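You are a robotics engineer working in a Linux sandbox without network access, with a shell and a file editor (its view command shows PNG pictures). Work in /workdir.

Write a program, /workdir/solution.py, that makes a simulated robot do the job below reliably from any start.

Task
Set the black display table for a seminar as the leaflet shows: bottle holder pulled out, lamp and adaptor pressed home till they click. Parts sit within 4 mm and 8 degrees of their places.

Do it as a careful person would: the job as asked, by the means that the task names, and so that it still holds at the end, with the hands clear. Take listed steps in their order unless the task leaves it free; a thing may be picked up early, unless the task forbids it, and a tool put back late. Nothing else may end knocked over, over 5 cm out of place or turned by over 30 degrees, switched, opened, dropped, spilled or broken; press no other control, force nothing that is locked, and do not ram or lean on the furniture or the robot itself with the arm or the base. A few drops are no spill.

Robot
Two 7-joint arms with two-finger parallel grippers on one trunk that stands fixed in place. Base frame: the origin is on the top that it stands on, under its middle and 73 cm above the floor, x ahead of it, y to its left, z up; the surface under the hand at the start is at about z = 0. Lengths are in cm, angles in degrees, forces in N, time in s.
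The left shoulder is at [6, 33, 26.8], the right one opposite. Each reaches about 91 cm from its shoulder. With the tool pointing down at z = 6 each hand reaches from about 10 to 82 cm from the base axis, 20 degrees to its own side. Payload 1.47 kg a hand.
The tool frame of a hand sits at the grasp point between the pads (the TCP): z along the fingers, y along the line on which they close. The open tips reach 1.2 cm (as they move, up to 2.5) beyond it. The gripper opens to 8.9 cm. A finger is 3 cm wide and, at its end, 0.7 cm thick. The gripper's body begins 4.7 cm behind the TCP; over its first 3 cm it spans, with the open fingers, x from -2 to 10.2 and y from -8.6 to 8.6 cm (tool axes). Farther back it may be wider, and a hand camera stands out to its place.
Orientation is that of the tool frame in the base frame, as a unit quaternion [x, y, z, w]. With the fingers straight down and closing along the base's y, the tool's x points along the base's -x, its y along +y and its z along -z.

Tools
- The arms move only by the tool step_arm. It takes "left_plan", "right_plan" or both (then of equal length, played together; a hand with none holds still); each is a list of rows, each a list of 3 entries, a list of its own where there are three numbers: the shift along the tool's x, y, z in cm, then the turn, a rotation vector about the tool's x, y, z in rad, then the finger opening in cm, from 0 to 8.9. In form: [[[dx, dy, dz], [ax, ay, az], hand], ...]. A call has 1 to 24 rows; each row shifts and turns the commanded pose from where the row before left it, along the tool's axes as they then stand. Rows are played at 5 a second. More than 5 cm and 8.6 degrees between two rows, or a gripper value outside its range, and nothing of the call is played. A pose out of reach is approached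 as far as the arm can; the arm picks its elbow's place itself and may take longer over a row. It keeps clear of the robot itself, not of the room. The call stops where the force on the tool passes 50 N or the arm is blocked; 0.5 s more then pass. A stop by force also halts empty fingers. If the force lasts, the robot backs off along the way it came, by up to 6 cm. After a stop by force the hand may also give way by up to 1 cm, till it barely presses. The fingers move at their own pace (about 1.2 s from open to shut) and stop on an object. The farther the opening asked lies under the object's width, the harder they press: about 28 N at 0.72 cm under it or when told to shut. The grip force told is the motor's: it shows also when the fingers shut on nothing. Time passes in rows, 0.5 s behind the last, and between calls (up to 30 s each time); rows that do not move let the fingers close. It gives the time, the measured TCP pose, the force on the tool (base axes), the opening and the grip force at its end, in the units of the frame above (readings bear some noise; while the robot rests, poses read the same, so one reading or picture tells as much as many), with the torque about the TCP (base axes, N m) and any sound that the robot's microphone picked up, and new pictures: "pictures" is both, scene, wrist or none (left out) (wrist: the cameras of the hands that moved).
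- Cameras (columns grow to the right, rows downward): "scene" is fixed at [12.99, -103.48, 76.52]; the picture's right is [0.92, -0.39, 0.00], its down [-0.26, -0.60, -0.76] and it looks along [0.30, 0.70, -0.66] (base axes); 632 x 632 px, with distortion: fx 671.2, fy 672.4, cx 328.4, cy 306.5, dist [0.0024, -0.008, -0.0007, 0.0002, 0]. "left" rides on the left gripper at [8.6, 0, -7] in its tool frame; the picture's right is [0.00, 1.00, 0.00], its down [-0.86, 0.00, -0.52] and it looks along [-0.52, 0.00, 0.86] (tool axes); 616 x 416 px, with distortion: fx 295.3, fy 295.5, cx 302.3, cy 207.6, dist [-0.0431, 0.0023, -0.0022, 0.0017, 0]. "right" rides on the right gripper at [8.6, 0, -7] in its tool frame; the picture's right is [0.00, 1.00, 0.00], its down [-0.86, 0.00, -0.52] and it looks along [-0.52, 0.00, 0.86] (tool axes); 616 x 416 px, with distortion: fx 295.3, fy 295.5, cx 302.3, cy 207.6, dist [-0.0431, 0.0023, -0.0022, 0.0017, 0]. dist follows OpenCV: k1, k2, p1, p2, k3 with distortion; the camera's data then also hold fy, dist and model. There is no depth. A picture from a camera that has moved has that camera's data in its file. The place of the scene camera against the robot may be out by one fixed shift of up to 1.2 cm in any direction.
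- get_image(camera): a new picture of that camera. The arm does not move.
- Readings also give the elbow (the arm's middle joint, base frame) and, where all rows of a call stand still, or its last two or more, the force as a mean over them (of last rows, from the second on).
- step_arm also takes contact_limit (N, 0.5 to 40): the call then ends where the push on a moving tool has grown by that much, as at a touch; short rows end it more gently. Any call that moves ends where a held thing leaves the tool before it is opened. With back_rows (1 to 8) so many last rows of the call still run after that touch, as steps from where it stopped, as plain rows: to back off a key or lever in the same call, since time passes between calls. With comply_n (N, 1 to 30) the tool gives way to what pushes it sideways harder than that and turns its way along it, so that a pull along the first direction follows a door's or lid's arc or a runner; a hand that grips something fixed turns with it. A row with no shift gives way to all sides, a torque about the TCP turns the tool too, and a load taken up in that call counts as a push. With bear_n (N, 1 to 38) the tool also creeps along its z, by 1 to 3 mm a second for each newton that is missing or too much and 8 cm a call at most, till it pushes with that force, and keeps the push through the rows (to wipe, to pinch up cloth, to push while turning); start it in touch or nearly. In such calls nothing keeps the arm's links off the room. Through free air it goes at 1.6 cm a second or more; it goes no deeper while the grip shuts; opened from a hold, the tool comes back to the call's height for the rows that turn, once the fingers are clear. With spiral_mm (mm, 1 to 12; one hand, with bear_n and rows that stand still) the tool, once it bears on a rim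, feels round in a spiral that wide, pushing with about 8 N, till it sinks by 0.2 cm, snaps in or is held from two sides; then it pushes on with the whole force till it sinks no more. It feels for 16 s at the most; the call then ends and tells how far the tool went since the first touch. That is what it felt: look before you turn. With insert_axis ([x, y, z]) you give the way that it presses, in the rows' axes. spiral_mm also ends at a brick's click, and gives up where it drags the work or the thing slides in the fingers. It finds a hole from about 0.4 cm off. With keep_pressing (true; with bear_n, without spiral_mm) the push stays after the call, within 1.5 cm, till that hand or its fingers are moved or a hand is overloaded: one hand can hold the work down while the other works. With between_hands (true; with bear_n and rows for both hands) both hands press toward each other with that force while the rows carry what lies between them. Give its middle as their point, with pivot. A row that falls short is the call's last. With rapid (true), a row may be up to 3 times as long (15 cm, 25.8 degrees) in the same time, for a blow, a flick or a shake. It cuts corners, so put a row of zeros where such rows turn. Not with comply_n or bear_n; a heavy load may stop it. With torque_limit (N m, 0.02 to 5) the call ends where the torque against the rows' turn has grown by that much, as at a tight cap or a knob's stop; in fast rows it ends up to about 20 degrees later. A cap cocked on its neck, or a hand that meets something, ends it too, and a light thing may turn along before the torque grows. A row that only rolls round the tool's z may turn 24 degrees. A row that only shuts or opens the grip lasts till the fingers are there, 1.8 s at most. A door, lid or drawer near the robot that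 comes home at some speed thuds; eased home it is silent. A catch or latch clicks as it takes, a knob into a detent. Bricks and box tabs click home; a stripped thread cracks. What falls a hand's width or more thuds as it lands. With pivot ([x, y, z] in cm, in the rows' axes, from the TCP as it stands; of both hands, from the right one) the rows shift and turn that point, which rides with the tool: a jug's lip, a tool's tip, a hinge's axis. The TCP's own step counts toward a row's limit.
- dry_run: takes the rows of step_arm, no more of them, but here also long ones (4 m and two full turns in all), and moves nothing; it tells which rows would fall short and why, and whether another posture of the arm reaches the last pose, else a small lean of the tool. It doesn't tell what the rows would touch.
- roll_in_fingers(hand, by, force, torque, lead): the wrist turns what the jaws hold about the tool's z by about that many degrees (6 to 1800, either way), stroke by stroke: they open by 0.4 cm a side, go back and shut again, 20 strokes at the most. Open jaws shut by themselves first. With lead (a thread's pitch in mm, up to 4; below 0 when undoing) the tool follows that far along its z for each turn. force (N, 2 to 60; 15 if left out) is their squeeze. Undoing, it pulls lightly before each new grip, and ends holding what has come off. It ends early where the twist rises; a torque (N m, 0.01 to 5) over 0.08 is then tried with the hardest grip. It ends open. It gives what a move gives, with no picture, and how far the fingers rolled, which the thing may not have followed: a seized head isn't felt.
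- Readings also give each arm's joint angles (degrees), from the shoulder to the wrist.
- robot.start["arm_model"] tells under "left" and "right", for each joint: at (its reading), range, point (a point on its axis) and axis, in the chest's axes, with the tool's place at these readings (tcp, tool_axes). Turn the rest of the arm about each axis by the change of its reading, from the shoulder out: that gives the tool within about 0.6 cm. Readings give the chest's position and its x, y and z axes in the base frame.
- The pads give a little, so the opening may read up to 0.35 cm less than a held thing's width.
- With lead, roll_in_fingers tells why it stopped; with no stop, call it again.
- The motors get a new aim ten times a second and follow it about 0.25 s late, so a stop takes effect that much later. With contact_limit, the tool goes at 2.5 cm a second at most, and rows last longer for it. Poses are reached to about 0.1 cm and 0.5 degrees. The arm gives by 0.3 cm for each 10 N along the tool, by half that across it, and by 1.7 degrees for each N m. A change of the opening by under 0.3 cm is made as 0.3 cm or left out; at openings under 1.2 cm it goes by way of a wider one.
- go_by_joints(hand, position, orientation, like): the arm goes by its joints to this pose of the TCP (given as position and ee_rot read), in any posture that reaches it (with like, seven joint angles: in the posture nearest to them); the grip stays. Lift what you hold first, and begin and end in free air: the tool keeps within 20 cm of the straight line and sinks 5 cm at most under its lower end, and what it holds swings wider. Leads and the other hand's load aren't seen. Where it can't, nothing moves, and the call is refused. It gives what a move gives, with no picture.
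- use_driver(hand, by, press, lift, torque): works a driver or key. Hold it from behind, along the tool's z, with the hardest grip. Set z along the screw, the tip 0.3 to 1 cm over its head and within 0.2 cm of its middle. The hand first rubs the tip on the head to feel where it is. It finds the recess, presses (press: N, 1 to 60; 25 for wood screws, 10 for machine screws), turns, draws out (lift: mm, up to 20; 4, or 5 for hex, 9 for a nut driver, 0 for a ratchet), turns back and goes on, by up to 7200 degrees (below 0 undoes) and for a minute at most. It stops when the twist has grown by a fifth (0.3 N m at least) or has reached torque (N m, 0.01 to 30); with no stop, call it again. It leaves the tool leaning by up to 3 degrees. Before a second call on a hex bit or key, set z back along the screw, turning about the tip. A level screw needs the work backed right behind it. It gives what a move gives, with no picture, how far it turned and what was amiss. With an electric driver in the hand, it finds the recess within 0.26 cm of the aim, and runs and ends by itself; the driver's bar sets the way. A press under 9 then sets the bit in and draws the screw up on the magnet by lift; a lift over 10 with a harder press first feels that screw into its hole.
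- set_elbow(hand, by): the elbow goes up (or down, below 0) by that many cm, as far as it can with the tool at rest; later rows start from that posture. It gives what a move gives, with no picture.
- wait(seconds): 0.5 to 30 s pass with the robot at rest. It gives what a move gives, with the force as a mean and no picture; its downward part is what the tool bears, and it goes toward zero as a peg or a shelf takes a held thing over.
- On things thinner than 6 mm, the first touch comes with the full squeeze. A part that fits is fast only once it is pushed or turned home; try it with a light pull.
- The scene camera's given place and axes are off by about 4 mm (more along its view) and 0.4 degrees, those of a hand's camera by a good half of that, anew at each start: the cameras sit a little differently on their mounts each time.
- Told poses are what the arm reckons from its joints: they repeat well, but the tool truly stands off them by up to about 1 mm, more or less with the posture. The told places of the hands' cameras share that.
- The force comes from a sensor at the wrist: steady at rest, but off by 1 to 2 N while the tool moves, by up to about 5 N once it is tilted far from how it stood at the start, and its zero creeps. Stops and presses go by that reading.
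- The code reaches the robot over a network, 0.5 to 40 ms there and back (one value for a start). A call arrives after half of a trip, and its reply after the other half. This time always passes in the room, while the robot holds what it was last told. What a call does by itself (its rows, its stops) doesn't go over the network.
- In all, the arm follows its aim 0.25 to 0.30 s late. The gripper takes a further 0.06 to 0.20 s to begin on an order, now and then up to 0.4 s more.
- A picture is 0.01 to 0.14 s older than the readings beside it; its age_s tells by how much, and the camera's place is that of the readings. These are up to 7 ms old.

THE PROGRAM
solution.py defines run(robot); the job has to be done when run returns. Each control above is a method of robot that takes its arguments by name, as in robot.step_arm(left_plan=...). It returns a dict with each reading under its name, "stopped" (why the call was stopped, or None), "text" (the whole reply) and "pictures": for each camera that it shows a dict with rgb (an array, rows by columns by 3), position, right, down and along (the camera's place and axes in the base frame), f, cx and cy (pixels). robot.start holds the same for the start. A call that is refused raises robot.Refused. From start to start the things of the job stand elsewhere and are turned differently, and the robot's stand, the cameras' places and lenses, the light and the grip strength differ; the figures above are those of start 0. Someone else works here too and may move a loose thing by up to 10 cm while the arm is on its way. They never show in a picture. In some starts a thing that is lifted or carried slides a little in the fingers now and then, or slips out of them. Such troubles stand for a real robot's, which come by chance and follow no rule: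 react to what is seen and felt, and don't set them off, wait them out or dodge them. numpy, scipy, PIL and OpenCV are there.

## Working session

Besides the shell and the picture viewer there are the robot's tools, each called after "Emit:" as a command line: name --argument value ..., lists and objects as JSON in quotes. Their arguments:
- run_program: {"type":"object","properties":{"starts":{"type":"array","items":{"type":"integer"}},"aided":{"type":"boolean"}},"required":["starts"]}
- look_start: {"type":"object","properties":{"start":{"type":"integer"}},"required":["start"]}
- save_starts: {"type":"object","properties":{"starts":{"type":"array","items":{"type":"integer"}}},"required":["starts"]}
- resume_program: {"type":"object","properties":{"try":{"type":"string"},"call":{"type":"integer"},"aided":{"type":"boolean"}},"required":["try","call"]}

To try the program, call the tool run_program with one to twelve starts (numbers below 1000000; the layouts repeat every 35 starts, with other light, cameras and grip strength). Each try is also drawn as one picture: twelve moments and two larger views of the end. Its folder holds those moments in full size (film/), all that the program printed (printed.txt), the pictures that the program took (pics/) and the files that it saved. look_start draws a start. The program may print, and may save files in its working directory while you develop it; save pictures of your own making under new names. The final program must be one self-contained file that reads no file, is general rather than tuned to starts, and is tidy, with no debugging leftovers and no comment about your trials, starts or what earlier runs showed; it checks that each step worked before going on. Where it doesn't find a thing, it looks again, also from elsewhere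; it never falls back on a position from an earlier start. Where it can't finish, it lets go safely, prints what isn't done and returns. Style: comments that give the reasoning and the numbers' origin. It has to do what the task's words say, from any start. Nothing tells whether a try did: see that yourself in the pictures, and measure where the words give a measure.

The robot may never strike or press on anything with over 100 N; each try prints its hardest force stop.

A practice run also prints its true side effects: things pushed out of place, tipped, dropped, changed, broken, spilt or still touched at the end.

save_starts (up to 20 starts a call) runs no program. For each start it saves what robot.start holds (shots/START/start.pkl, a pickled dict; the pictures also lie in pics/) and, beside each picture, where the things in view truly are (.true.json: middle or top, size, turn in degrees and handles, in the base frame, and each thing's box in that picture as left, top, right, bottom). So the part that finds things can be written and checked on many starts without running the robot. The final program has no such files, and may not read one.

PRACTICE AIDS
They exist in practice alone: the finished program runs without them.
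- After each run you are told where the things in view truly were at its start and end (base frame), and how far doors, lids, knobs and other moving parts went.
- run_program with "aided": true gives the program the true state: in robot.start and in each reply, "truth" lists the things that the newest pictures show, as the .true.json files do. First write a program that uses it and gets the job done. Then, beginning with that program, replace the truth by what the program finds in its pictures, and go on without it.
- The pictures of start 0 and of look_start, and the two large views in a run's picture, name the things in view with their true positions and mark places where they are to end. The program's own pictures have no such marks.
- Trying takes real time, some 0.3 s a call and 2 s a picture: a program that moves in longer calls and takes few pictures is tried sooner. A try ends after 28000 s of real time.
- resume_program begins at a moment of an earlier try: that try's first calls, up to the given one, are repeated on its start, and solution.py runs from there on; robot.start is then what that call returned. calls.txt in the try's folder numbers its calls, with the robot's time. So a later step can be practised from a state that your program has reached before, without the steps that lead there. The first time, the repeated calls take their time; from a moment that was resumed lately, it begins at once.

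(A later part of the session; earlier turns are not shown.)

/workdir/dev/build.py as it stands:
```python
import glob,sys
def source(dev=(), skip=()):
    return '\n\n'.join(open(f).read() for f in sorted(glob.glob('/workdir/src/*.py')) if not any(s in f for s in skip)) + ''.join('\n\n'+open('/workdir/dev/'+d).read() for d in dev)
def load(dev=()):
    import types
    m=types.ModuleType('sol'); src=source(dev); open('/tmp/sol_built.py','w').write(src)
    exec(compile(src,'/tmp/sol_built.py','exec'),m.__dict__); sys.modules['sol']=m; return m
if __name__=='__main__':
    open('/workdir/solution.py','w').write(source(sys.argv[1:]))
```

```bash
cd /workdir && cat src/40_parts.py
```

```text
# ---------------------------------------------------------------------------
# The things of the job. Sizes were measured with the hand cameras and by touch.
# ---------------------------------------------------------------------------

# The table's frame: origin on the worktop under the middle of its front edge,
# x away from the robot, y to the left.
TOP = 6.7                      # height of the table's top
POCKET = (9.92, 6.85)          # for the pen block; its rim stands 0.2 proud
SOCKET = (10.42, -10.11)       # for the adaptor; its plate stands 0.3 proud
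LAMP_FOOT = (9.92, -22.29)     # for the post; its rim stands 0.2 proud
SLOT_X, LONG_SLOT_Y, SHORT_SLOT_Y = 2.74, -1.49, -18.43
SLOT_WIDTH, SLOT_DEPTH = 1.46, 1.3
HOLDER_Y, HOLDER_TRAVEL = 18.35, 8.6
HOLDER_HOLE = 4.4              # the middle of its hole, behind its front
BLOCK_HOLES = (-1.6, 1.6)
HUB = 5.6                      # the lamp head's socket lies this far along its x
STAND, REST = 1.2, 0.85        # heights of what stands in a wooden stand, or in the adaptor's rest
POST_ON_BOARD = (3.0, 4.5)     # from the board's middle; the two markers stand about (-0.2, -4.7)
WEDGE = 33                     # degrees by which a device leans in its slot
ALL_ROUND = range(0, 360, 30)
ROLLS = (0, 12, -12)
SPARE = 1.2       # the fingers open this much wider than what they take or leave
VIEW_RISE = 9.0   # from this far above a grip, the camera has the part in its middle

WORKTOP = Box((-60, -200, -20), (200, 200, 0))
# Other jobs stand to both sides, with leaflets of their own at the back, before the wall.
SURROUNDINGS = [Box((-15, 46, 0), (45, 110, 7)), Box((13, 53, 0), (45, 110, 35)),
                Box((-15, -110, 0), (45, -47, 7)), Box((10, -110, 0), (45, -49, 35)),
                Box((42, -200, 0), (60, 200, 200))]


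def centred(size, corner=0.0):
    return Box(-np.array(size) / 2, np.array(size) / 2, corner)


# A way to take a part: the width held, and the tool's pose in the part's frame.
# A rough grip serves to move the part, but not to fit it.
Grip = collections.namedtuple("Grip", "cost width tool rough")


def cost_of(option):
    return option.cost


def grips_from_above(point, yaws, width, bite, cost=0.0, rough=False, shifts=(0,), rolls=(0,)):
    """Grips whose tips reach bite under the point. To keep off things beside the part,
    the tool may shift or pitch between the pads, or roll a little against them;
    it then stays higher, so that the tips' corners go no deeper."""
    grips = []
    for yaw, shift, roll, pitch in itertools.product(yaws, shifts, rolls, (0, 15, -15, 30, -30, 45, -45)):
        higher = 1.5 * abs(np.sin(np.radians(pitch))) + (width + SPARE) / 2 * abs(np.sin(np.radians(roll)))
        tool = (at(*point) @ at(0, 0, higher - bite) @ turn("z", yaw) @ at(shift, 0, 0) @ DOWN
                @ turn("x", roll) @ turn("y", pitch) @ at(0, 0, -tip_reach(width)))
        grips.append(Grip(cost + abs(pitch) / 10 + abs(roll) / 4 + 1.5 * abs(shift), width, tool, rough or roll != 0))
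    return grips


# A way for a part to rest: how it is then turned, the height of its middle,
# the faces that it shows to the sky, and the grips that take it so.
Stance = collections.namedtuple("Stance", "turned level faces grips")
ON_SIDE, ON_OTHER_SIDE, ON_EDGE, UPSIDE_DOWN = turn("x", 90), turn("x", -90), turn("y", 90), turn("x", 180)


class Part:
    """A thing, with its pose once it has been found. The frame of a loose part lies
    in its middle, z up as it stands; floors are the heights on which it can stand so.
    Where its outline is the same both ways round, tell gives evidence for the one."""

    def __init__(self, name, shape, boxes, grips=(), alike=(0,), floors=(0, TOP), tell=None):
        self.name, self.shape, self.boxes, self.floors, self.tell = name, shape, boxes, floors, tell
        self.stances = [Stance(np.eye(4), -boxes[0].low[2], shape and shape.faces, sorted(grips, key=cost_of))]
        self.alike = [turn("z", yaw) for yaw in alike]   # turns that leave it the same
        self.pose = None
        self.stand = None   # its pose in its wooden stand, once it has been taken from there
        self.shots = []     # the pictures that it was found in, till its ends are told apart

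    def may_lie(self, turns, paints, points, rough=False):
        """Add stances in which it may land after a fall. It is then taken at one of the
        points, with the tips 0.25 cm over the surface, or as deep as the fingers go."""
        for turned in turns:
            corners = self.boxes[0].placed(turned).corners
            size, grips = np.ptp(corners, axis=0), []
            for point, (width, yaws) in itertools.product(carry(turned, points), [(size[1], (0, 180)), (size[0], (90, 270))]):
                # A finger under its foot would be in the way at its seat; a flat part has no foot.
                across = abs((turn("z", yaws[0])[:3, 1] @ turned[:3, :3])[2]) < 0.5 or width <= size.min()
                if across and width < WIDE - SPARE:
                    grips += grips_from_above((*point[:2], corners[:, 2].max()), yaws, width, min(size[2] - 0.25, 4.2),
                                              cost=1, rough=rough)
            self.stances.append(Stance(turned, -corners[:, 2].min(), self.shape.faces_lying(turned, paints), sorted(
                (grip._replace(tool=inverse(turned) @ grip.tool) for grip in grips), key=cost_of)))
        return self

    @property
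    def stance(self):
        return max(self.stances, key=lambda stance: max(
            (self.pose @ alike)[2, :3] @ stance.turned[2, :3] for alike in self.alike))

    @property
    def up(self):
        """The way by which a hand comes to it and lifts it: straight up, unless it leans."""
        return self.pose[:3, :3] @ self.stance.turned[2, :3]

    def spheres(self):
        return np.vstack([box.spheres() for box in self.boxes])

    def offset(self, pose):
        """Distance and angle between the part and pose, turns that leave it the same aside."""
        if len(self.alike) == len(ALL_ROUND):
            return gap(self.pose, pose)[0], np.degrees(np.arccos(min(1.0, self.pose[:3, 2] @ pose[:3, 2])))
        return min((gap(self.pose @ alike, pose) for alike in self.alike), key=lambda both: both[1])

    def is_end_on(self, tool):
        """Whether it is long and lies along the hand's gaze, which then cannot tell where it ends."""
        return self.boxes[0].low[0] < -3.2 and abs(self.pose[:3, 1] @ tool[:3, 1]) > 0.7

    def stands_at(self, floor):
        return self.pose is not None and self.pose[2, 2] > 0.9 and abs(self.pose[2, 3] + self.boxes[0].low[2] - floor) < 0.3

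    def placed(self):
        return [] if self.pose is None else [box.placed(self.pose) for box in self.boxes]


def gap_at_hub(pose, shot, boxes):
    """The lamp head's side shows a gap between its socket and its diffuser, 3.5 cm from
    the middle. Gives how much more that place stands out than its like at the other end."""
    eye = carry(inverse(pose), shot.eye)
    points = carry(pose, [[[(end * (x + dx), 1.25 * np.sign(eye[1]), z) for dx in (-0.3, 0, 0.3) for z in (-0.7, -0.4)]
                           for x in (1.8, 3.5, 5.2)] for end in (1, -1)])
    if abs(eye[1]) < 0.25 * eye[2] or not shot.sees(points.reshape(-1, 3), boxes).all():
        return 0.0
    colours = pick(shot.smooth, shot.project(points)).mean(axis=2)
    contrast = length(np.diff(colours, axis=1)).sum(axis=1) / (length(colours).mean(axis=1) + 25)
    return contrast[0] - contrast[1]


def warm_back(pose, shot, boxes):
    """A device's back is gold or red, its screen is not. Above 0 if the back faces +y."""
    side = unit(shot.eye - place_of(pose)) @ pose[:3, 1]
    points = carry(pose, [(x, 0.4 * np.sign(side), z) for x in (-2, -1, 0, 1, 2) for z in (1, 3, 5)])
    points = points[shot.sees(points, boxes)]
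    if abs(side) < 0.15 or len(points) < 4:
        return 0.0
    return np.sign(side) * (np.median(pick(shot.painted("warm"), shot.project(points))) - 0.5)


def make_parts():
    def marker(name):
        return Part(name, Shape([Piece.rod([(0.68, 2.1), (0.66, 5.74), (0.54, 5.86)], "purple"),
                                 Piece.rod([(0.7, -5.85), (0.7, 2.1)], "white")],
                                [Mark(ring(0.7, 2.1), "purple", normal=None)], [Mark(ring(0.65, 5.6), "purple")]),
                    [centred((1.4, 1.4, 11.8), 0.7)],
                    grips_from_above((0, 0, 5.9), ALL_ROUND, 1.4, 3.2), ALL_ROUND, floors=[STAND]
                    ).may_lie([ON_SIDE], ["purple", "white"], [(0, 0, 3)])

    parts = [
        Part("table",
             Shape(marks=[Mark(oblong(*POCKET, TOP + 0.2, 4.15, 6.95), "light"),
                          Mark(oblong(*SOCKET, TOP + 0.15, 8.39, 8.39), "white"),
                          Mark(oblong(*LAMP_FOOT, TOP + 0.2, 2.11, 2.11), "light"),
                          Mark(oblong(SLOT_X, LONG_SLOT_Y, TOP, SLOT_WIDTH, 23.41), "dark"),
                          Mark(oblong(SLOT_X, SHORT_SLOT_Y, TOP, SLOT_WIDTH, 8.43), "dark")],
                   faces=[Mark(oblong(7.5, 0, TOP, 15, 54.6), "black"), Mark(oblong(*SOCKET, TOP, 8.4, 8.4), "white")],
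                   spacing=0.4),
             [Box((0, -27.3, 4.9), (40.2, 27.3, TOP), corner=3)]),
        # The leaflet's frame lies under the middle of its lower edge; it leans back by 27 degrees.
        Part("leaflet",
             Shape(marks=[Mark([(5.4, 21, TOP + 10.7), (0, 21, TOP + 0.1), (0, -21, TOP + 0.1), (5.4, -21, TOP + 10.7)],
                               "white", normal=(-0.89, 0, 0.45), closed=False)], spacing=0.8),
             [Box((0, -21, 0), (1, 21, 29.7), pose=at(0, 0, TOP) @ turn("y", 27)),
              Box((7, -21, TOP), (19.3, 21, TOP + 14))]),
        # The holder's frame is the table's, moved to the holder's middle line and out with it.
        Part("bottle holder",
             Shape([Piece.box((-1.7, -1.02, 5.3), (-0.15, 1.02, 7.25), "green", 0.2)],
                   [Mark(ring(3.05, 6.2, HOLDER_HOLE, count=48))]),
             [Box((0, -4.1, 0.8), (11.6, 4.1, 6.2)), Box((-1.75, -1, 5.3), (0, 1, 7.25))],
             grips_from_above((-2.05, 0, 7.1), (0, 180), 2.0, 1.9)),
        Part("marker board", None, [centred((12, 14, 3.6))]),
        Part("device block", None, [centred((17, 9, 3))]),
        Part("adaptor rest", Shape([Piece.box((-3.2, -2.2, -1.25), (3.2, 2.2, 1.25))],
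                                   faces=[Mark(oblong(0, 0, 1.25, 6.4, 4.4), "timber")]),
             [centred((6.4, 4.4, 2.5))], alike=(0, 180), floors=[0]),
        Part("pen block",
             Shape([Piece.box((-3, -1.6, -2.2), (3, 1.6, 2.15), "green", 0.1)],
                   [Mark(ring(0.73, 2.15, hole), "dark") for hole in BLOCK_HOLES],
                   [Mark(oblong(0, 0, 2.2, 6, 3.2), "green")]),
             [centred((6, 3.2, 4.4))],
             grips_from_above((0, 0, 2.2), (0, 180), 3.2, 1.8, shifts=(0, 1.5, -1.5), rolls=ROLLS)
             + grips_from_above((0, 0, 2.2), (90, 270), 6.0, 1.8, cost=0.7, shifts=(0, 1, -1)), (0, 180)
             ).may_lie([ON_SIDE, ON_EDGE, UPSIDE_DOWN], ["green"], [(0, 0, 0.9), (0, 0, 1.6)]),
        marker("first marker"), marker("second marker"),
        Part("adaptor",
             Shape([Piece.box((-2.15, -1.47, -1.25), (2.15, 1.47, 2.97), "blue", 0.5)]
                   + [Piece.rod([(0.2, -2.95), (0.2, -1.25)], "light", x) for x in (-0.95, 0.95)],
                   [Mark(oblong(0, 0, 2.98, 0.82, 0.28), "dark")], [Mark(oblong(0, 0, 2.7, 4.4, 3), "blue")]),
             [centred((4.4, 3, 5.9))],
             grips_from_above((0, 0, 2.95), (0, 180), 3.0, 2.8, shifts=(0, 1, -1))
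             + grips_from_above((0, 0, 2.95), (0, 180), 3.0, 1.8, cost=1.5, shifts=(0, 1, -1), rolls=ROLLS)
             + grips_from_above((0, 0, 2.95), (90, 270), 4.4, 2.8, cost=0.7, shifts=(0, 0.7, -0.7)),
             (0, 180), floors=(0, REST, TOP)
             ).may_lie([ON_SIDE, ON_EDGE, UPSIDE_DOWN], ["blue"], [(0, 0, 0.5), (0, 0, 1.3)]),
        Part("lamp post",
             Shape([Piece.box((-0.6, -0.6, -8.5), (0.6, 0.6, 8.5), None, 0.05)],
                   [Mark(oblong(0, 0, 8.5, 1.2, 1.2))], [Mark(oblong(0, 0, 8.5, 1.2, 1.2), "white")]),
             [centred((1.2, 1.2, 17))],
             grips_from_above((0, 0, 8.5), (0, 90, 180, 270), 1.2, 3.5), (0, 90, 180, 270), floors=[STAND]
             ).may_lie([ON_SIDE], ["white"], [(0, 0, 3)]),
        Part("lamp head",
             Shape([Piece.box((-6.9, -1.3, 0.2), (6.9, 1.3, 1), "white", 0.15),
                    Piece.box((4.3, -1.3, -1), (6.9, 1.3, 0.2), "white"), Piece.box((-6.5, -1.1, -1), (2.7, 1.1, 0.2))],
                   faces=[Mark(oblong(0, 0, 1, 13.8, 2.6), "white")]),
             [centred((13.8, 2.6, 2))],
             grips_from_above((5.3, 0, 1), (0, 180), 2.6, 1.6, rolls=ROLLS)
             + [grip for x in (3, 0.5, -2.5, -5) for grip in
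                grips_from_above((x, 0, 1), (0, 180), 2.6, 1.6, cost=abs(x) / 3, rough=True, rolls=ROLLS)],
             tell=gap_at_hub
             ).may_lie([ON_SIDE, ON_OTHER_SIDE, ON_EDGE, UPSIDE_DOWN], ["white"] * 3, [(1.5, 0, 0), (-4.5, 0, 0)]),
        Part("bottle",
             Shape([Piece.rod([(1.51, 6.85), (1.51, 8.3), (1.43, 8.38)], "teal"),
                    Piece.rod([(2.35, -8.3), (2.9, -7.75), (2.9, 1.7), (2.5, 3.6), (1.8, 5.4), (1.25, 6.85)])],
                   [Mark(ring(1.51, 6.85), "teal", normal=None)], [Mark(ring(1.55, 8.1), "teal")]),
             [Box((-2.9, -2.9, -8.3), (2.9, 2.9, 3.7), 2.9), Box((-2.3, -2.3, 1.7), (2.3, 2.3, 6.3), 2.3),
              Box((-1.55, -1.55, 5.2), (1.55, 1.55, 8.3), 1.55)],
             grips_from_above((0, 0, 8.3), ALL_ROUND, 3.1, 1.8), ALL_ROUND
             ).may_lie([ON_SIDE], ["teal", "water"], [(0, 0, -0.5), (0, 0, 1)]),
        # The devices' screens face along their -y.
        Part("tablet",
             Shape([Piece.box((-10.5, -0.44, -6.9), (10.5, 0.38, 7.05), None, (0.8, 0.2, 0.8))],
                   faces=[Mark(oblong(0, 0, 6.8, 21, 0.8), "white")], spacing=0.5),
             [centred((21.3, 1, 13.8))], grips_from_above((0, 0, 6.9), (0, 180), 0.8, 3.2),
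             floors=[STAND], tell=warm_back),
        Part("phone",
             Shape([Piece.box((-3.35, -0.36, -7), (3.35, 0.4, 7.03), None, (0.85, 0.2, 0.85))],
                   faces=[Mark(oblong(0, 0, 5.5, 6.8, 0.8), "red")]),
             [centred((6.8, 0.8, 14))], grips_from_above((0, 0, 7), (0, 180), 0.8, 3.2),
             floors=[STAND], tell=warm_back
             ).may_lie([ON_SIDE], ["red"], [(0, 0, 1.5)], rough=True
                       ).may_lie([ON_OTHER_SIDE], ["black"], [(0, 0, 1.5)], rough=True)]
    return {part.name: part for part in parts}


class Seat:
    """Where a part goes: its pose when home, in the frame of the thing that takes it.
    It enters by depth. A device in a slot then comes to lean back. For a thin part,
    ledge is how far before its seat the table's top is bare, to try its length on."""

    def __init__(self, part, base, home, depth, clicks=False, leans=False, ledge=0.0):
        self.part, self.base, self.home = part, base, home
        self.depth, self.clicks, self.leans, self.ledge = depth, clicks, leans, ledge
        self.clicked = False

    def leaned(self, degrees):
        """Turned about the slot's middle, with the lower corner kept on the slot's floor."""
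        pivot = at(0, 0, self.part.boxes[0].low[2] + self.depth / 2)
        return (self.base.pose @ self.home @ at(0, 0, 0.5 * np.sin(np.radians(degrees)))
                @ pivot @ turn("x", -degrees) @ inverse(pivot))

    @classmethod
    def stop(cls, part, table, pose):
        """A place for the part to wait: its wooden stand, or just a surface."""
        return cls(part, table, inverse(table.pose) @ pose, 2.4 if pose is part.stand else 0.0)

    @property
    def pose(self):
        """Where the hand brings the part. At 6 degrees a device is sure to tip the
        right way, and the hand keeps off the lamp."""
        return self.leaned(6 if self.leans else 0)

    @property
    def rest(self):
        """Where the part ends. A device wedges in its slot."""
        return self.leaned(WEDGE if self.leans else 0)

    def is_near(self, pose):
        return self.base.pose is not None and gap(pose, self.rest)[0] < 2.5

    @property
    def filled(self):
        """A device can sit anywhere along its slot, so there the task's 4 mm are checked with
        0.7 mm to spare. Else a part is held to its place by its hole, or is far from it."""
        if self.part.pose is None or self.base.pose is None or (self.clicks and not self.clicked):
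            return False
        distance, angle = self.part.offset(self.rest)
        centred = not self.leans or abs(place_of(inverse(self.rest) @ self.part.pose)[0]) < 0.33
        return centred and distance < 0.7 and angle < 8

    def parting(self, tool, width):
        """The tool poses and openings by which the hand leaves the part. A device is
        let down on the nearer finger, which backs off to 0.5 cm behind its top edge."""
        if not self.leans:
            return [(tool, width + SPARE), (raised(tool, VIEW_RISE), width + SPARE)]
        upright = self.leaned(0) @ inverse(self.pose) @ tool
        back = self.base.pose[:3, 0] * (7.0 / 2 - 8.0)
        end = at(*back) @ raised(upright, -0.9)
        return [(tool, width + 0.6), (end, 7.0), (raised(end, VIEW_RISE), 7.0)]


def make_seats(parts):
    """The seats, in the leaflet's order."""
    table, block, post = parts["table"], parts["pen block"], parts["lamp post"]
    seats = [Seat(block, table, flat(*POCKET, 90, 6.9), 2.2)]
    seats += [Seat(parts[name], block, at(hole, 0, 4.45), 3.65)
              for name, hole in zip(("first marker", "second marker"), BLOCK_HOLES)]
    seats += [Seat(parts["adaptor"], table, flat(*SOCKET, 90, 8.3), 1.65, clicks=True),
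              Seat(post, table, flat(*LAMP_FOOT, 0, 12.7), 2.7, clicks=True, ledge=2.2),
              Seat(parts["lamp head"], post, flat(0, 0, -90, 8.3) @ at(-HUB, 0, 0), 1.2, clicks=True),
              Seat(parts["bottle"], parts["bottle holder"], at(HOLDER_HOLE, 0, 9.5), 5.0),
              Seat(parts["tablet"], table, flat(SLOT_X, LONG_SLOT_Y, 90, TOP - SLOT_DEPTH + 6.9),
                   SLOT_DEPTH, leans=True, ledge=1.5),
              Seat(parts["phone"], table, flat(SLOT_X, SHORT_SLOT_Y, 90, TOP - SLOT_DEPTH + 7),
                   SLOT_DEPTH, leans=True, ledge=1.5)]
    return {seat.part.name: seat for seat in seats}
```

```bash
cd /workdir && cat src/80_job.py
```

```text
# ---------------------------------------------------------------------------
# The job
# ---------------------------------------------------------------------------

TOUCH = 3.0    # N: a little over the 2 N by which the force reading is off while the tool moves
PUSH = 35.0    # N: push fits take 24 N at the most, and the robot stops at 50 N
TIGHT = 4.0    # a Plan that costs more than this is worth a look for a better one
TRIES = 5


class Job:
    def __init__(self, robot):
        self.rig = Rig(robot)
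        self.scene = Scene(self.rig)
        self.sight = Sight(self.scene)
        self.holder = self.scene.parts["bottle holder"]
        self.origins = []    # the Seat from which the held part was taken, if it can go back there
        self.busy = None     # the part being moved, which is sought anew after any trouble
        self.aim = None      # the arm at work, and the tool pose that it is bound for

    # -- Taking a part ------------------------------------------------------

    def take(self, seat, rough=False):
        """Pick up the seat's part, and give the arm that holds it."""
        part = self.busy = seat.part
        for _ in range(TRIES):
            plan = self.scene.plan(seat, rough)
            if plan is None:
                raise Trouble(f"no hand gets at the {part.name}")
            if self.close_in(plan, part):
                self.clamp(plan.arm, part, plan.grip)
                self.lift(plan.arm)
                return plan.arm
        raise Trouble(f"the {part.name} was elsewhere each time the hand came")

    def close_in(self, plan, part):
        """Bring the fingers just over the part, looking from above and again from there.
        If it is a little off the place that the plan was made for, give False."""
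        arm, grip, planned = plan.arm, plan.grip, part.pose
        self.aim = arm, planned @ grip.tool
        self.scene.go(arm, plan.joints, grip.width + SPARE)
        above, up = arm.pose, part.up
        top = max((box.corners @ up).max() for box in part.placed())
        tips = (moved_spheres(planned @ grip.tool, arm.outline())[:FINGER_SPHERES, :3] @ up).min()
        for _ in range(2):
            seen = self.sight.check(part, arm)
            distance, angle = part.offset(planned)
            if not seen or distance > 0.6 or angle > 8:
                arm.slide(above)
                if not seen:
                    raise Trouble(f"the {part.name} is no longer where it was")
                return False
            arm.slide(raised(part.pose @ grip.tool, top + 1.2 - tips, up), pace=1)
        return True

    def clamp(self, arm, part, grip):
        over = arm.pose
        if arm.slide(part.pose @ grip.tool, pace=0.4, contact_limit=TOUCH + 1):
            arm.slide(raised(over, 5, part.up), pace=1)
            raise Blocked(f"the fingers met something at the {part.name}")
        arm.grip(0)
        if abs(arm.opening - grip.width) > 0.45:
            felt = arm.opening
            arm.grip(grip.width + SPARE)
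            arm.slide(over, raised(over, 5, part.up), pace=1)
            raise Trouble(f"the {part.name} was not gripped: the fingers shut to {felt:.1f} cm")
        # The pads turn and centre the part between them; along them it stays where it was seen.
        x, _, z = place_of(inverse(arm.pose) @ part.pose) - place_of(inverse(grip.tool))
        arm.held, arm.hold, arm.width = part, at(x, 0, z) @ inverse(grip.tool), arm.opening

    def lift(self, arm):
        part = arm.held
        shift, up = self.scene.way_out(part), part.up
        if STAND in part.floors and part.stands_at(STAND):
            part.stand = part.pose
        origin = Seat.stop(part, self.scene.table, at(*shift) @ part.pose if shift.any() else part.pose)
        self.origins = [origin] if up[2] > 0.99 else []
        self.sight.settle_hold(arm)
        part.pose, self.scene.seats[part.name].clicked = None, False
        out = at(*shift) @ raised(arm.pose, 0.3, up)
        arm.slide(out, raised(out, VIEW_RISE, up), pace=1)
        self.still_held(arm)

    @staticmethod
    def still_held(arm):
        if arm.is_empty:
            raise Trouble(f"the {arm.held.name} slipped out of the fingers")

    # -- Putting it in its place --------------------------------------------

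    def put(self, arm, seat):
        found = self.scene.way_to_leave(arm, seat, arm.hold, arm.width, self.scene.beside(seat))
        if found is None:
            raise Trouble(f"the {arm.hand} hand does not get the {seat.part.name} to its place")
        way, alike = found
        self.aim = arm, seat.pose @ alike @ inverse(arm.hold)
        self.scene.go(arm, way.joints, arm.asked)
        above = arm.pose
        for again in (False, True, True):
            if again and seat.ledge:
                self.try_length(arm, seat, alike)
            if self.insert(arm, seat, alike, grope=not seat.leans and (again or not seat.ledge)):
                self.release(arm, seat)
                return
            arm.slide(raised(arm.pose, above[2, 3] - arm.pose[2, 3]), pace=0.5)
        raise Trouble(f"the {seat.part.name} did not go home")

    def try_length(self, arm, seat, alike):
        """The camera sees a thin part end-on, and a slide in the fingers hardly shows.
        So its foot is set lightly on the table's top, whose height is known."""
        foot = seat.part.boxes[0].placed(seat.pose).corners[:, 2].min()
        spot = at(*-seat.ledge * seat.base.pose[:3, 0]) @ raised(seat.pose, TOP - foot) @ alike @ inverse(arm.hold)
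        arm.slide(raised(spot, arm.pose[2, 3] - spot[2, 3]), pace=0.5)
        if arm.slide(raised(spot, -1.5), pace=0.25, contact_limit=TOUCH):
            arm.hold = arm.hold @ at(0, 0, spot[2, 3] - arm.pose[2, 3])
        arm.slide(raised(arm.pose, 1.5), pace=0.5)

    def insert(self, arm, seat, alike, grope):
        """One go at bringing the held part home; if it meets the rim, it may grope
        round for the hole. Gives whether it got there."""
        def lower(rise, pace, force):
            arm.slide(at(*shift) @ raised(seat.pose, rise) @ alike @ inverse(arm.hold), pace=pace, contact_limit=force)
            self.still_held(arm)

        def short():
            return (arm.pose @ arm.hold)[2, 3] - seat.pose[2, 3]

        self.still_held(arm)
        for rise in (1.0, 0.4):
            shift = self.sight.aim(arm, seat)
            lower(seat.depth + rise, 0.4, TOUCH + 1)
        free, clicks = arm.force, self.rig.clicks
        lower(-0.5, 0.25, TOUCH)
        if short() > 0.3 and not seat.ledge:
            # It may be home all the same, having slid down in the fingers.
            self.sight.in_hand(arm, arm.look())
        if short() > 0.3:
            lower(-0.5, 0.2, 2 * TOUCH)
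        if grope and seat.depth and short() > seat.depth - 0.6:
            arm.stand(2, bear_n=8, spiral_mm=5, insert_axis=(-arm.pose[2, :3]).tolist())
        if seat.clicks and short() < seat.depth - 0.25:
            self.press(arm, free, clicks)
        seat.clicked = self.rig.clicks > clicks
        home = seat.clicked if seat.clicks else short() < 0.3
        self.ease(arm, free)
        return home

    def press(self, arm, free, clicks):
        """Push straight down, 6 N harder each time, till it clicks and bears 20 N."""
        for _ in range(20):
            if (arm.force - free)[2] > (20 if self.rig.clicks > clicks else PUSH):
                break
            arm.slide(raised(arm.pose, -6 / STIFFNESS))

    @staticmethod
    def ease(arm, free):
        """Take the push off, so that the hand does not lunge when the fingers open."""
        for _ in range(3):
            push = (arm.force - free)[2]
            if push > 2:
                arm.slide(raised(arm.pose, (push - 1) / STIFFNESS), pace=0.3)

    def release(self, arm, seat):
        part, arm.held = arm.held, None
        part.pose = at(*(place_of(arm.pose @ arm.hold) - place_of(seat.pose)) * [1, 1, 0]) @ seat.rest
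        (_, opening), *onward = seat.parting(arm.pose, arm.width)
        arm.grip(opening)
        for number, (pose, opening) in enumerate(onward, 1):
            arm.slide(pose, pace=1.5 if number == len(onward) else 0.3, opening=opening)
        if not self.sight.confirm(seat, arm):
            raise Trouble(f"the {part.name} did not stay where it was put")
        self.busy = None

    # -- The steps ----------------------------------------------------------

    def make_room(self, planner):
        """The planner's plan. If the tall bottle spoils that, it is put aside first."""
        plan, bottle = planner(), self.scene.seats["bottle"]
        if plan is None or plan.cost > TIGHT:
            without = planner(ignoring=[bottle.part])
            if without and (plan is None or without.cost < plan.cost - 2) and (stop := self.scene.detour(bottle)):
                self.put(self.take(stop[1]), stop[1])
                plan = planner()
        return plan

    def install(self, seat):
        if seat.filled:
            # It may have slipped out of the fingers straight into its place.
            return
        plan = self.make_room(functools.partial(self.scene.plan, seat))
        for _ in range(2):
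            stop = (plan is None or plan.cost > 2 * TIGHT) and self.scene.detour(seat)
            if not stop or (plan and plan.cost < stop[0] + 2):
                break
            self.put(self.take(stop[1], rough=True), stop[1])
            plan = self.scene.plan(seat)
        self.put(self.take(seat), seat)

    def pull_holder(self):
        holder, table = self.holder, self.scene.table
        plan = self.make_room(self.scene.plan_pull)
        if plan is None:
            raise Trouble("no hand gets at the bottle holder's knob")
        arm = plan.arm
        self.aim = arm, holder.pose @ plan.grip.tool
        self.scene.go(arm, plan.joints, plan.grip.width + SPARE)
        self.sight.check(holder, arm)
        arm.slide(raised(holder.pose @ plan.grip.tool, 3), pace=1)
        self.clamp(arm, holder, plan.grip)
        arm.held, free = None, arm.force
        arm.slide(table.pose @ at(-HOLDER_TRAVEL - 0.5, HOLDER_Y) @ inverse(arm.hold), pace=0.4, contact_limit=12)
        out = min(HOLDER_TRAVEL, -carry(inverse(table.pose), place_of(arm.pose @ arm.hold))[0])
        holder.pose = table.pose @ at(-out, HOLDER_Y)
        arm.slide(at(*(arm.force - free) / (2 * STIFFNESS)) @ arm.pose, pace=0.3)
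        arm.grip(plan.grip.width + SPARE)
        arm.slide(raised(arm.pose, VIEW_RISE), pace=1.5)
        if not (self.sight.check(holder, arm) and self.holder_is_out):
            raise Trouble("the bottle holder is not all the way out")

    @property
    def holder_is_out(self):
        return (self.holder.pose is not None
                and place_of(inverse(self.scene.table.pose) @ self.holder.pose)[0] < 0.4 - HOLDER_TRAVEL)

    def start(self):
        """Draw both hands up and back, as one may begin close to the leaflet, and look round."""
        for arm in self.scene.arms:
            x, _, z = place_of(arm.pose)
            with contextlib.suppress(Blocked):
                arm.slide(at(min(30 - x, 0), 0, max(38 - z, 0)) @ arm.pose, pace=3)
        self.sight.survey()

    def inspect(self):
        """Look the table over, and find whatever is no longer in its place."""
        shots = self.sight.take(OVERVIEW, self.scene.table.pose)
        self.sight.search(self.sight.missing(shots, self.scene.loose), shots, fallen=True)

    # -- When something goes wrong ------------------------------------------

    def let_go(self, arm):
        """Free the hand: the part goes back to where it was taken, else to a free place."""
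        part = arm.held
        for stop in itertools.islice(itertools.chain(self.origins, *self.scene.stops(part, part.stances[:1])), 12):
            if arm.held and not arm.is_empty:
                with contextlib.suppress(Trouble):
                    self.put(arm, stop)
        if arm.held:
            if not arm.is_empty:
                arm.slide(raised(arm.pose, -arm.pose[2, 3]), pace=0.4, contact_limit=TOUCH)
                arm.grip(arm.width + SPARE)
            part.pose, arm.held = arm.pose @ arm.hold, None
            arm.slide(raised(arm.pose, max(SKY - arm.pose[2, 3], 0)), pace=1)

    def attempt(self, step):
        """Try a step again and again. Gives whether it worked."""
        for _ in range(TRIES):
            try:
                if self.busy:
                    self.sight.search([self.busy], fallen=True)
                    self.busy = None
                step()
                return True
            except Trouble as trouble:
                print(f"Trouble: {trouble}")
                if isinstance(trouble, Blocked) and self.aim:
                    self.scene.blocked.append(self.aim)
            self.aim = None
            for arm in self.scene.arms:
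                if arm.held:
                    with contextlib.suppress(Trouble):
                        self.let_go(arm)
        return False

    def to_do(self):
        """The steps that are not done, in the leaflet's order, by name."""
        steps = {}
        for name, seat in self.scene.seats.items():
            if seat.base is self.holder and not self.holder_is_out:
                steps["pull the bottle holder out"] = self.pull_holder
            if not seat.filled:
                steps[f"put the {name} in its place"] = functools.partial(self.install, seat)
        return steps

    def run(self):
        going = self.attempt(self.start)
        # Twice as many rounds as the job has steps leave room to do some over.
        for _ in range(2 * len(self.to_do())):
            if going and self.to_do():
                going = self.attempt(next(iter(self.to_do().values()))) and (self.to_do() or self.attempt(self.inspect))
        for arm in self.scene.arms:
            with contextlib.suppress(Trouble):
                arm.park(self.scene.obstacles())
        for name in self.to_do():
            print(f"Not done: {name}")


def run(robot):
    Job(robot).run()
```

```bash
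cd /workdir && cat src/70_sight.py; cat dev/dry.py dev/t17.py dev/sum.sh
```

```text
# ---------------------------------------------------------------------------
# Looking
# ---------------------------------------------------------------------------

# A look at a point from distance cm, the tool turned by yaw. At a pitch of 15 degrees
# the camera looks down steeply, at -10 from 41 degrees off the vertical.
View = collections.namedtuple("View", "hands point yaw distance pitch", defaults=[15])

# Each hand looks over its side of the table and of the worktop, from four directions.
TOUR = [View(["right"], (6, -28, 6), -70, 40), View(["right"], (3, -14, 6), 180, 36),
        View(["right"], (2, -10, 6), 70, 36), View(["right"], (-8, -15, 6), 0, 38),
        View(["left"], (12, 30, 6), 70, 40), View(["left"], (3, 10, 6), 180, 36),
        View(["left"], (3, 8, 6), -70, 36), View(["left"], (-6, 22, 6), 10, 38)]
OVERVIEW = [View(HANDS, (5, -14, 9), 0, 36), View(HANDS, (3, 10, 9), 0, 36), View(HANDS, (5, -6, 9), 180, 38)]
REACH = Box((-32, -49, 0), (32, 49, 0))   # where this job's things can be, in the table's frame
STANDS = ("marker board", "device block", "adaptor rest")
SEEN, PLAIN = 0.4, 0.55   # support from which a fit counts, and from which no better one is sought


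class Sight:
    """Keeps the scene's poses true to what the hands' cameras show."""

    def __init__(self, scene):
        self.scene, self.parts, self.table = scene, scene.parts, scene.table

    def boxes(self, *without):
        """All that may hide a thing from a camera."""
        boxes = [box for part in self.parts.values() if part not in without for box in part.placed()]
        return boxes + [box.placed(arm.pose @ arm.hold) for arm in self.scene.arms
                        if arm.held and arm.held not in without for box in arm.held.boxes]

    def take(self, views, frame=np.eye(4)):
        """The pictures from those of the views that an arm can get to, or near."""
        shots = []
        for view in views:
            obstacles = self.scene.obstacles()
            arms = sorted((arm for arm in self.scene.arms if arm.hand in view.hands), key=lambda arm: arm.is_parked)
            for aside, arm in itertools.product((0, 20, -20, 40, -40), arms):
                turned = turn("z", view.yaw + aside) @ DOWN @ turn("y", view.pitch)
                found = arm.posture([viewpoint(turned, carry(frame, view.point), view.distance)], obstacles, hand_spheres(WIDE))
                if found:
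                    self.scene.go(arm, found[0], WIDE)
                    shots.append(arm.look())
                    break
        return shots

    # -- The first look round -----------------------------------------------

    def survey(self):
        shots = self.find_table()
        shots += self.take(TOUR, self.table.pose)
        self.table.pose = calibrate(self.table.shape, self.table.pose, shots, self.boxes(self.table))
        self.balance(shots)
        leaflet, holder = self.parts["leaflet"], self.parts["bottle holder"]
        leaflet.pose = fit(leaflet.shape, leaflet.pose, shots, [], spread(0.3, 0.5, yaw=1)).pose
        holder.pose = self.table.pose @ at(0, HOLDER_Y)
        # Tall things first, as they hide the low ones.
        names = ("tablet", "phone", "bottle", "first marker", "second marker", "lamp post",
                 "pen block", "lamp head", "adaptor")
        missing = [self.parts[name] for name in names if not self.locate(self.parts[name], shots)]
        self.search(missing, shots=shots)
        if self.parts["adaptor rest"].pose is None:
            self.locate(self.parts["adaptor rest"], shots)

    def find_table(self):
        """Find the table and the leaflet on it from high up, clear of whatever stands there."""
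        def best_fit(part, poses, spreads):
            fits = [fit(part.shape, pose, shots, [], spreads, leaps=3) for pose in poses]
            return max((found for found in fits if found.support > SEEN and found.count > 40),
                       key=lambda found: found.support, default=None)

        leaflet, shots = self.parts["leaflet"], []
        for wide in (22, 8, 36):
            shots += self.take([View(["left"], (26, wide, 6), 0, 50, 18), View(["right"], (26, -wide, 6), 0, 50, 18)])
            seen = sightings(self.table.shape.faces, range(-15, 16, 3), Box((0, -75, 0), (60, 55, 0)), 0, shots, [])
            table = best_fit(self.table, [pose for pose, _ in seen], spread(0.8, 0.8, yaw=1.5))
            # The leaflet stands somewhere behind the socket.
            sheet = table and best_fit(leaflet, [table.pose @ at(x, y) for x in (16, 19, 22) for y in range(-9, 10, 3)],
                                       spread(1, 1.5, yaw=5))
            if sheet:
                self.table.pose, leaflet.pose = table.pose, sheet.pose
                return shots
        raise Trouble("the table with its leaflet is not to be seen")

    def balance(self, shots):
        """Take each camera's colour cast out by the white socket plate."""
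        plate = carry(self.table.pose @ at(*SOCKET), [(x, y, TOP + 0.3) for x in (-3.2, 3.2) for y in range(-3, 4)])
        boxes = self.boxes(self.table)
        for arm in self.scene.arms:
            whites = [colour for shot in shots if shot.camera is arm.camera
                      for colour in pick(shot.smooth, shot.project(plate))[shot.sees(plate, boxes)]]
            if whites:
                arm.camera.gain = 200 / np.median(whites, axis=0)

    # -- Finding a part wherever it is ---------------------------------------

    def guesses(self, part, stance, shots, fallen):
        """Poses that the part may have in this stance, each with its merit."""
        upright = stance is part.stances[0]
        outline = np.vstack([face.corners for face in stance.faces]) * [1, 1, 0]
        # The outline is tried in turns that move its ends by 0.6 cm.
        yaws = np.arange(0, min(180, 360 / len(part.alike)) if upright else 360, np.degrees(0.6 / length(outline).max()))
        # A square face does not tell to which side of it the rest of a lying part is.
        middle = outline.mean(axis=0)
        sides = [at(*middle) @ turn("z", yaw) @ at(*-middle) @ stance.turned
                 for yaw in ([0] if upright else range(0, 360, 90 if np.ptp(outline, axis=0).max() < 8 else 180))]
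        for floor in part.floors if upright else (0, TOP):
            for pose, merit in sightings(stance.faces, yaws, REACH.placed(self.table.pose), floor + stance.level,
                                         shots, self.boxes(part)):
                yield from ((pose @ side, merit) for side in sides)
        if upright and fallen and (seat := self.scene.seats[part.name]).base.pose is not None:
            yield seat.rest, 0.7
        if upright and part.stand is not None:
            yield part.stand, 0.7
        if upright and part.name == "lamp post":
            # It is thin and grey, and easily missed; but it shares a board with the markers.
            yield from ((board @ at(*POST_ON_BOARD, STAND + stance.level - board[2, 3]), 0.7) for board in self.boards())

    def locate(self, part, shots, fallen=False):
        """Find the part in these pictures. Unless it may have fallen, it is taken
        to stand if so it plainly can."""
        part.pose, part.shots, boxes, fits = None, shots, self.boxes(part), []
        others = Obstacles(self.boxes(part, *(self.parts[name] for name in STANDS if part.name not in STANDS)))
        for stance in part.stances:
            for pose, merit in self.guesses(part, stance, shots, fallen):
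                found = fit(part.shape, pose, shots, boxes, spread(0.5, 0.5, yaw=5))
                if fallen and found.support < 0.7:
                    # It may rest against something.
                    tilted = fit(part.shape, found.pose, shots, boxes, spread(0.5, 0.5, 0.7, 6, 6, 4), leaps=3)
                    found = tilted if tilted.support > found.support + 0.12 else found
                # Pale edges lie about everywhere, so a lying part has to show plainly.
                shows = found.support > (SEEN if found.pose[2, 2] > 0.99 else PLAIN) and found.count > 100
                # Only in its own seat can it be sunk into another thing.
                seated = fallen and self.scene.seats[part.name].is_near(found.pose)
                if shows and (seated or others.clearances(moved_spheres(found.pose, part.spheres)).min() > -0.4):
                    fits.append((found.support * merit, found))
            if not fallen and any(found.support > PLAIN for _, found in fits):
                break
        if fits:
            # Of the fits at the likeliest place, the one that explains the most edges.
            likeliest = max(fits, key=lambda both: both[0])[1].pose
            part.pose = max((found for _, found in fits if gap(found.pose, likeliest)[0] < 2.5),
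                            key=lambda found: (found.support - 0.35) * found.count).pose
        return bool(fits)

    def missing(self, shots, parts):
        """Those of the parts that these pictures should show in their places, and do not."""
        fits = [(part, fit(part.shape, part.pose, shots, self.boxes(part), spread(0.3, 0.3, yaw=3)))
                for part in parts if part.pose is not None]
        return [part for part, found in fits if found.count > 60 and found.support < 0.25]

    def search(self, parts, shots=(), fallen=False):
        """Look for the parts from more and more sides: where they were, then all over."""
        shots, rounds = list(shots), [TOUR[:4], TOUR[4:]]
        rounds += [[view._replace(yaw=view.yaw + 50, pitch=5) for view in views] for views in rounds]
        for part in parts:
            if part.pose is not None:
                x, y, _ = place_of(inverse(self.table.pose) @ part.pose)
                rounds.insert(0, [View(HANDS, (x, y, 4), yaw, 36) for yaw in (0, 90, 180, 270)])
                part.pose = None
        for views in rounds:
            if parts:
                shots += self.take(views, self.table.pose)
                # What moved one part may have moved others.
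                parts = parts + self.missing(shots, self.scene.loose)
                for part in parts:
                    part.pose = None
                parts = [part for part in parts if not self.locate(part, shots, fallen)]
        if parts:
            raise Trouble(f"the {parts[0].name} is not to be seen")
        self.place_stands()
        for part in self.scene.loose:
            if part.tell and part.shots and part.stance is part.stances[0]:
                self.tell_ends(part)

    def tell_ends(self, part):
        """Settle which way round the part is, with looks from its sides if need be."""
        x, y, z = place_of(part.pose)
        views = [View(HANDS, (x, y, z), yaw_of(part.pose) + yaw, 36, pitch) for pitch in (-5, -15) for yaw in (90, -90)]
        evidence = sum(part.tell(part.pose, shot, self.boxes(part)) for shot in part.shots)
        while abs(evidence) < 0.7 and views:
            evidence += sum(part.tell(part.pose, shot, self.boxes(part)) for shot in self.take([views.pop(0)]))
        part.pose, part.shots = part.pose @ turn("z", 180 * (evidence < 0)), []

    def place_stands(self):
        """The wooden stands are placed by what stands in them, while all of that does."""
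        tablet, phone, post, adaptor = (self.parts[name] for name in ("tablet", "phone", "lamp post", "adaptor"))
        if tablet.stands_at(STAND) and phone.stands_at(STAND):
            x, y, _ = place_of(tablet.pose + phone.pose) / 2
            self.parts["device block"].pose = flat(x, y, yaw_of(tablet.pose), 1.5)
        if post.stands_at(STAND) and (boards := self.boards()):
            self.parts["marker board"].pose = min(boards, key=lambda board: gap(board, post.pose)[0])
        if adaptor.stands_at(REST):
            self.parts["adaptor rest"].pose = flat(*place_of(adaptor.pose)[:2], yaw_of(adaptor.pose), 1.25)

    def boards(self):
        """The two ways in which the marker board may lie under both markers."""
        markers = self.parts["first marker"], self.parts["second marker"]
        if not all(marker.stands_at(STAND) for marker in markers):
            return []
        one, two = (place_of(marker.pose) for marker in markers)
        row = flat(*(one + two)[:2] / 2, np.degrees(np.arctan2(*(two - one)[1::-1])), 1.8)
        return [row @ turn("z", yaw) @ at(0.2, 4.7) for yaw in (0, 180)]

    # -- Close looks --------------------------------------------------------

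    def check(self, part, arm):
        """Refit a resting part from where the hand is. Gives False if it is seen to be gone."""
        found = fit(part.shape, part.pose, [arm.look()], self.boxes(part),
                    spread(0 if part.is_end_on(arm.pose) else 0.25, 0.25, yaw=3), level_frame(part.pose))
        if found.support > SEEN and found.count > 15:
            part.pose = found.pose
        return found.support > SEEN or found.count <= 15

    def confirm(self, seat, arm):
        """Whether the part that the arm has just left rests in its seat. Failing a good
        view from where the hand is, it looks from across; a long part shows both ends only so."""
        part, shots = seat.part, [] if seat.part.is_end_on(arm.pose) and not seat.clicks else [arm.look()]
        spreads = spread(0.3, 0.05, 0.05, roll=3, yaw=0.3) if seat.leans else spread(0.15, 0.15, 0.05, 1.5, 1.5, 2)
        foot = level_frame(part.pose @ at(0, 0, part.boxes[0].low[2] + seat.depth / 2))
        across = yaw_of(part.pose) % 180 - 90
        for yaw in (None, across, across + 180):
            if yaw is not None:
                shots += self.take([View(HANDS, place_of(part.pose), yaw, 30)])
            found = fit(part.shape, part.pose, shots, self.boxes(part), spreads, foot, leaps=2)
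            if found.support > SEEN and found.count > 15:
                part.pose = at(*-self.drift(seat, shots)) @ found.pose
                return True
        return False

    def fit_held(self, arm, shot, spreads, leaps=0, slid=0.0):
        """Fit the held part. The pads keep it centred and square between them."""
        frame = level_frame(arm.pose @ turn("z", 90)) @ turn("z", -90)
        pose = raised(arm.pose @ arm.hold, -slid)
        return fit(arm.held.shape, pose, [shot], self.boxes(arm.held), spreads, frame, leaps)

    def settle_hold(self, arm):
        """See where along the pads the part is, while it still rests at a known height."""
        found = self.fit_held(arm, arm.look(), spread(0 if arm.held.is_end_on(arm.pose) else 0.1, 0.02))
        if found.support > SEEN and found.count > 15:
            arm.hold = inverse(arm.pose) @ found.pose

    def in_hand(self, arm, shot):
        """See whether the part has slid down in the fingers. One picture tells depth
        poorly, so that is believed only where it fits clearly better."""
        firm = self.fit_held(arm, shot, spread(0.02, 0.02, 0.02))
        slid = max((self.fit_held(arm, shot, spread(0.05, 0.02, 0.4, pitch=1), 2, down) for down in (0, 0.8, 1.6, 2.4)),
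                   key=lambda found: found.support * (found.count > 15))
        if slid.support > max(SEEN, firm.support + 0.08) and slid.count > 15:
            arm.hold = inverse(arm.pose) @ slid.pose

    def aim(self, arm, seat):
        """Refit the held part, and give the shift to be added to its way into the seat.
        A device, seen edge-on, would only be misjudged."""
        shot = arm.look()
        if not seat.leans:
            self.in_hand(arm, shot)
        return self.drift(seat, [shot])

    def drift(self, seat, shots):
        """How far the seat lies in these pictures from where it is thought to be:
        the hand stands up to 1 mm off its reading, and its camera with it."""
        guide = self.table if seat.base.name == "lamp post" else seat.base
        place = place_of(seat.pose)
        found = fit(guide.shape, guide.pose, shots, self.boxes(guide), spread(0.1, 0.1, yaw=0.1), at(*place))
        if found.support > SEEN and found.count > 15:
            return carry(found.pose @ inverse(guide.pose), place) - place
        return np.zeros(3)
"""dry.py layouts... : the whole job's planning on a kinematic stand-in, with true places and no pictures"""
import sys,time,pickle; sys.path.insert(0,'/workdir/dev')
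import build,numpy as np
S=build.load(); R=S.Rotation
TR=pickle.load(open('/workdir/dev/truths.pkl','rb'))
NAMES={'pen block':'pen block','adaptor':'mains adaptor','lamp post':'lamp post','lamp head':'lamp head','bottle':'small bottle','tablet':'display tablet','phone':'phone','marker board':'marker board','device block':'device block','adaptor rest':'adaptor rest'}
def load_truth(sc,things):
    by={}
    for t in things[::-1]:
        if t['name']=='board marker':
            m=by.setdefault('markers',[])
            if all(S.length(np.array(t['centre'])-o['centre'])>1 for o in m) and t['centre'][2]<8: m.append(t)
        else: by[t['name']]=t
    P=sc.parts; tp=lambda t:S.flat(*t['centre'][:2],t['yaw'],t['centre'][2])@S.turn('x',90*(t['tilt']>45))
    h=by['display table bottle holder']['centre']; P['table'].pose=S.flat(h[0]-5.8,h[1]-S.HOLDER_Y,0); P['bottle holder'].pose=P['table'].pose@S.at(0,S.HOLDER_Y)
    lf=min((t for t in things if t['name']=='leaflet'),key=lambda t:abs(t['centre'][1]-P['table'].pose[1,3]),default=None); P['leaflet'].pose=S.flat(*lf['centre'][:2],lf['yaw']+90)@S.at(-9.65) if lf and abs(lf['centre'][1]-P['table'].pose[1,3])<15 else P['table'].pose@S.at(18)
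    for k,v in NAMES.items():
        if v in by: P[k].pose=tp(by[v])
    for k,t in zip(('first marker','second marker'),by['markers']): P[k].pose=tp(t)
    if P['bottle'].pose is None: P['bottle'].pose=P['table'].pose@S.at(-18,24,8.3)
class Robot:
    class Refused(Exception): pass
    def __init__(s,i):
        s.start=pickle.load(open(f'/workdir/shots/{i}/start.pkl','rb')); s.ch={h:S.Chain(s.start,h) for h in S.HANDS}
        s.q={h:np.radians(s.start[h+'_joint angles']) for h in S.HANDS}; s.op={h:8.9 for h in S.HANDS}; s.hops=0; s.floor=0
    def reply(s):
        r={'stopped':None,'pictures':{}}
        for h in S.HANDS:
            t=s.ch[h].forward(s.q[h])[0]; r[h+'_position']=t[:3,3]; r[h+'_ee_rot']=R.from_matrix(t[:3,:3]).as_quat(); r[h+'_joint angles']=np.degrees(s.q[h]); r[h+'_opening']=s.op[h]
        return r
    def go_by_joints(s,hand,position,orientation,like): s.q[hand]=np.radians(like); s.hops+=1; return s.reply()
    def step_arm(s,**a):
        h='left' if 'left_plan' in a else 'right'; t=s.ch[h].forward(s.q[h])[0]
        for sh,rv,op in a[h+'_plan']:
            t=t@S.twist([*sh,*rv]); q=next((q for k in (1,.8,.5,0) if (q:=s.ch[h].follow(t,s.q[h]*[1,1,k,1,1,1,1])) is not None and np.abs(q-s.q[h]).max()<1),None); s.op[h]=max(op,s.floor if op==0 else 0)
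            if q is not None and s.ch[h].room(q)>1: s.q[h]=q
        return s.reply()
    def wait(s,**a): return s.reply()
def dry(i,change=None):
    rb=Robot(i); job=S.Job(rb); job.rig.reading.update(rb.reply()); sc=job.scene; si=job.sight; out=[]
    def survey():
        load_truth(sc,TR[i]); change and change(sc); n=len(si.take(S.TOUR,sc.table.pose)); n<8 and out.append(f'tour{n}')
    S.Arm.look=lambda arm:None
    si.survey=survey; si.check=lambda *a:True; si.settle_hold=lambda *a:None; si.missing=lambda *a:[]; si.place_stands=lambda:None
    def search(parts,*a,**k):
        if parts: si.take(S.TOUR[:1],sc.table.pose)
    si.search=search
    def confirm(seat,arm):
        if seat.leans and not si.take([S.View(S.HANDS,S.place_of(seat.part.pose),0,30)]): out.append('noview')
        return True
    si.confirm=confirm
    clamp=job.clamp
    def clamp2(arm,part,grip): rb.floor=grip.width; clamp(arm,part,grip)
    job.clamp=clamp2
    def insert(arm,seat,alike,grope):
        arm.slide(seat.pose@alike@S.inverse(arm.hold)); seat.clicked=True
        if seat is not sc.seats[seat.part.name]: out.append('->%s'%S.place_of(seat.pose).round().astype(int).tolist())
        return True
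    job.insert=insert
    ci=job.close_in
    def close_in(plan,part): out.append('%s:%s%.1f'%(part.name.split()[-1][:4],plan.arm.hand[0],plan.cost)); return ci(plan,part)
    job.close_in=close_in
    S.print=lambda *a:out.append('!!'+' '.join(a).replace('Trouble: ',''))
    t0=time.time(); job.run(); print(i,' '.join(out).replace(', ',','),'| hops',rb.hops,'%.0fs'%(time.time()-t0),flush=True)
    return job
if __name__=='__main__':
    for i in map(int,sys.argv[1:]):
        try: dry(i)
        except KeyError as e: print(i,'incomplete',e)
from nd import *
# offline: find a fallen part in the pictures n0..n1, then plan
R=Run(sys.argv[1]); name=sys.argv[2]; n0,n1=map(int,sys.argv[3:5])
note=[x for x in R.notes if x['n']<n0][-1]; R.restore(note); sc=R.sc
for a in sc.arms: a.held=None
shots=[R.shot(n) for n in R.pics if n0<=n<=n1]; part=sc.parts[name]; part.pose=None
print([t for s in shots for t in s.truth if t['name']==NAMES[name]][-1:])
t0=time.time(); print('missing',[p.name for p in R.si.missing(shots,sc.loose)],len(shots))
F=S.fit; log=[]
def spy(*a,**k): r=F(*a,**k); log.append(r); return r
S.fit=spy
ok=R.si.locate(part,shots,True); print(ok,ok and S.place_of(part.pose),ok and part.pose[2,:3],'%.0fs'%(time.time()-t0),len(log))
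for f in sorted(log,key=lambda f:-f.support)[:6]: print('   %.2f %d'%f[1:],S.place_of(f.pose),f.pose[2,:3],round(S.yaw_of(f.pose)))
if ok:
    t0=time.time(); p=sc.plan(sc.seats[name]); print('plan',p and (p.cost,p.arm.hand,p.grip.width,(part.pose@p.grip.tool)[:3,2]),'%.0fs'%(time.time()-t0))
    t0=time.time(); p=sc.detour(sc.seats[name]); print('detour',p and (p[0],S.place_of(p[1].pose)),'%.0fs'%(time.time()-t0))
#!/bin/bash
# short digest of runs
for d in "$@"; do echo "## $(basename $d) $(grep END $d/log.txt)"
grep -E "^!!|LETGO|LENGTH|MISSING|detour|REFUSED|Error|SPIRAL|insert False|confirm.*False|check.*False|heard: .*thud|force stop|locate.*tilt [1-9]|^== " $d/log.txt | sed -E 's/^== ([a-z ]+) [0-9]+ .*/=\1/; s/ +SPIRAL.*/sp/; s/; the commanded pose.*//; s/ +REFUSED.*/REF/; s/the (left|right) arm did not arrive: stopped \((left|right) hand\): //; s/, /,/g' | cut -c1-130 | awk '/^=|^sp|^REF/{printf "%s ",$0; next}{printf "\n   %s\n",$0}' | grep -v "^$"; echo
grep -E "^ +[0-9]+ hand" $d/log.txt | sed -E 's/^ +([0-9]+) .*moved \[([^]]*)\] ang ([0-9.]+) err \[([^]]*)\].*/\1,\2,\3,\4/' | awk -F, '{if ($4*$4>0.05||$6*$6+$7*$7+$8*$8>0.07) printf "(#%s dz%s a%s e%s%s%s) ", $1,$4,$5,$6,$7,$8}'
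grep JUDGE $d/log.txt | sed -E 's/ y-?[0-9]+ t[0-3];/;/g' | cut -c1-260; done | grep -v "^$"
```

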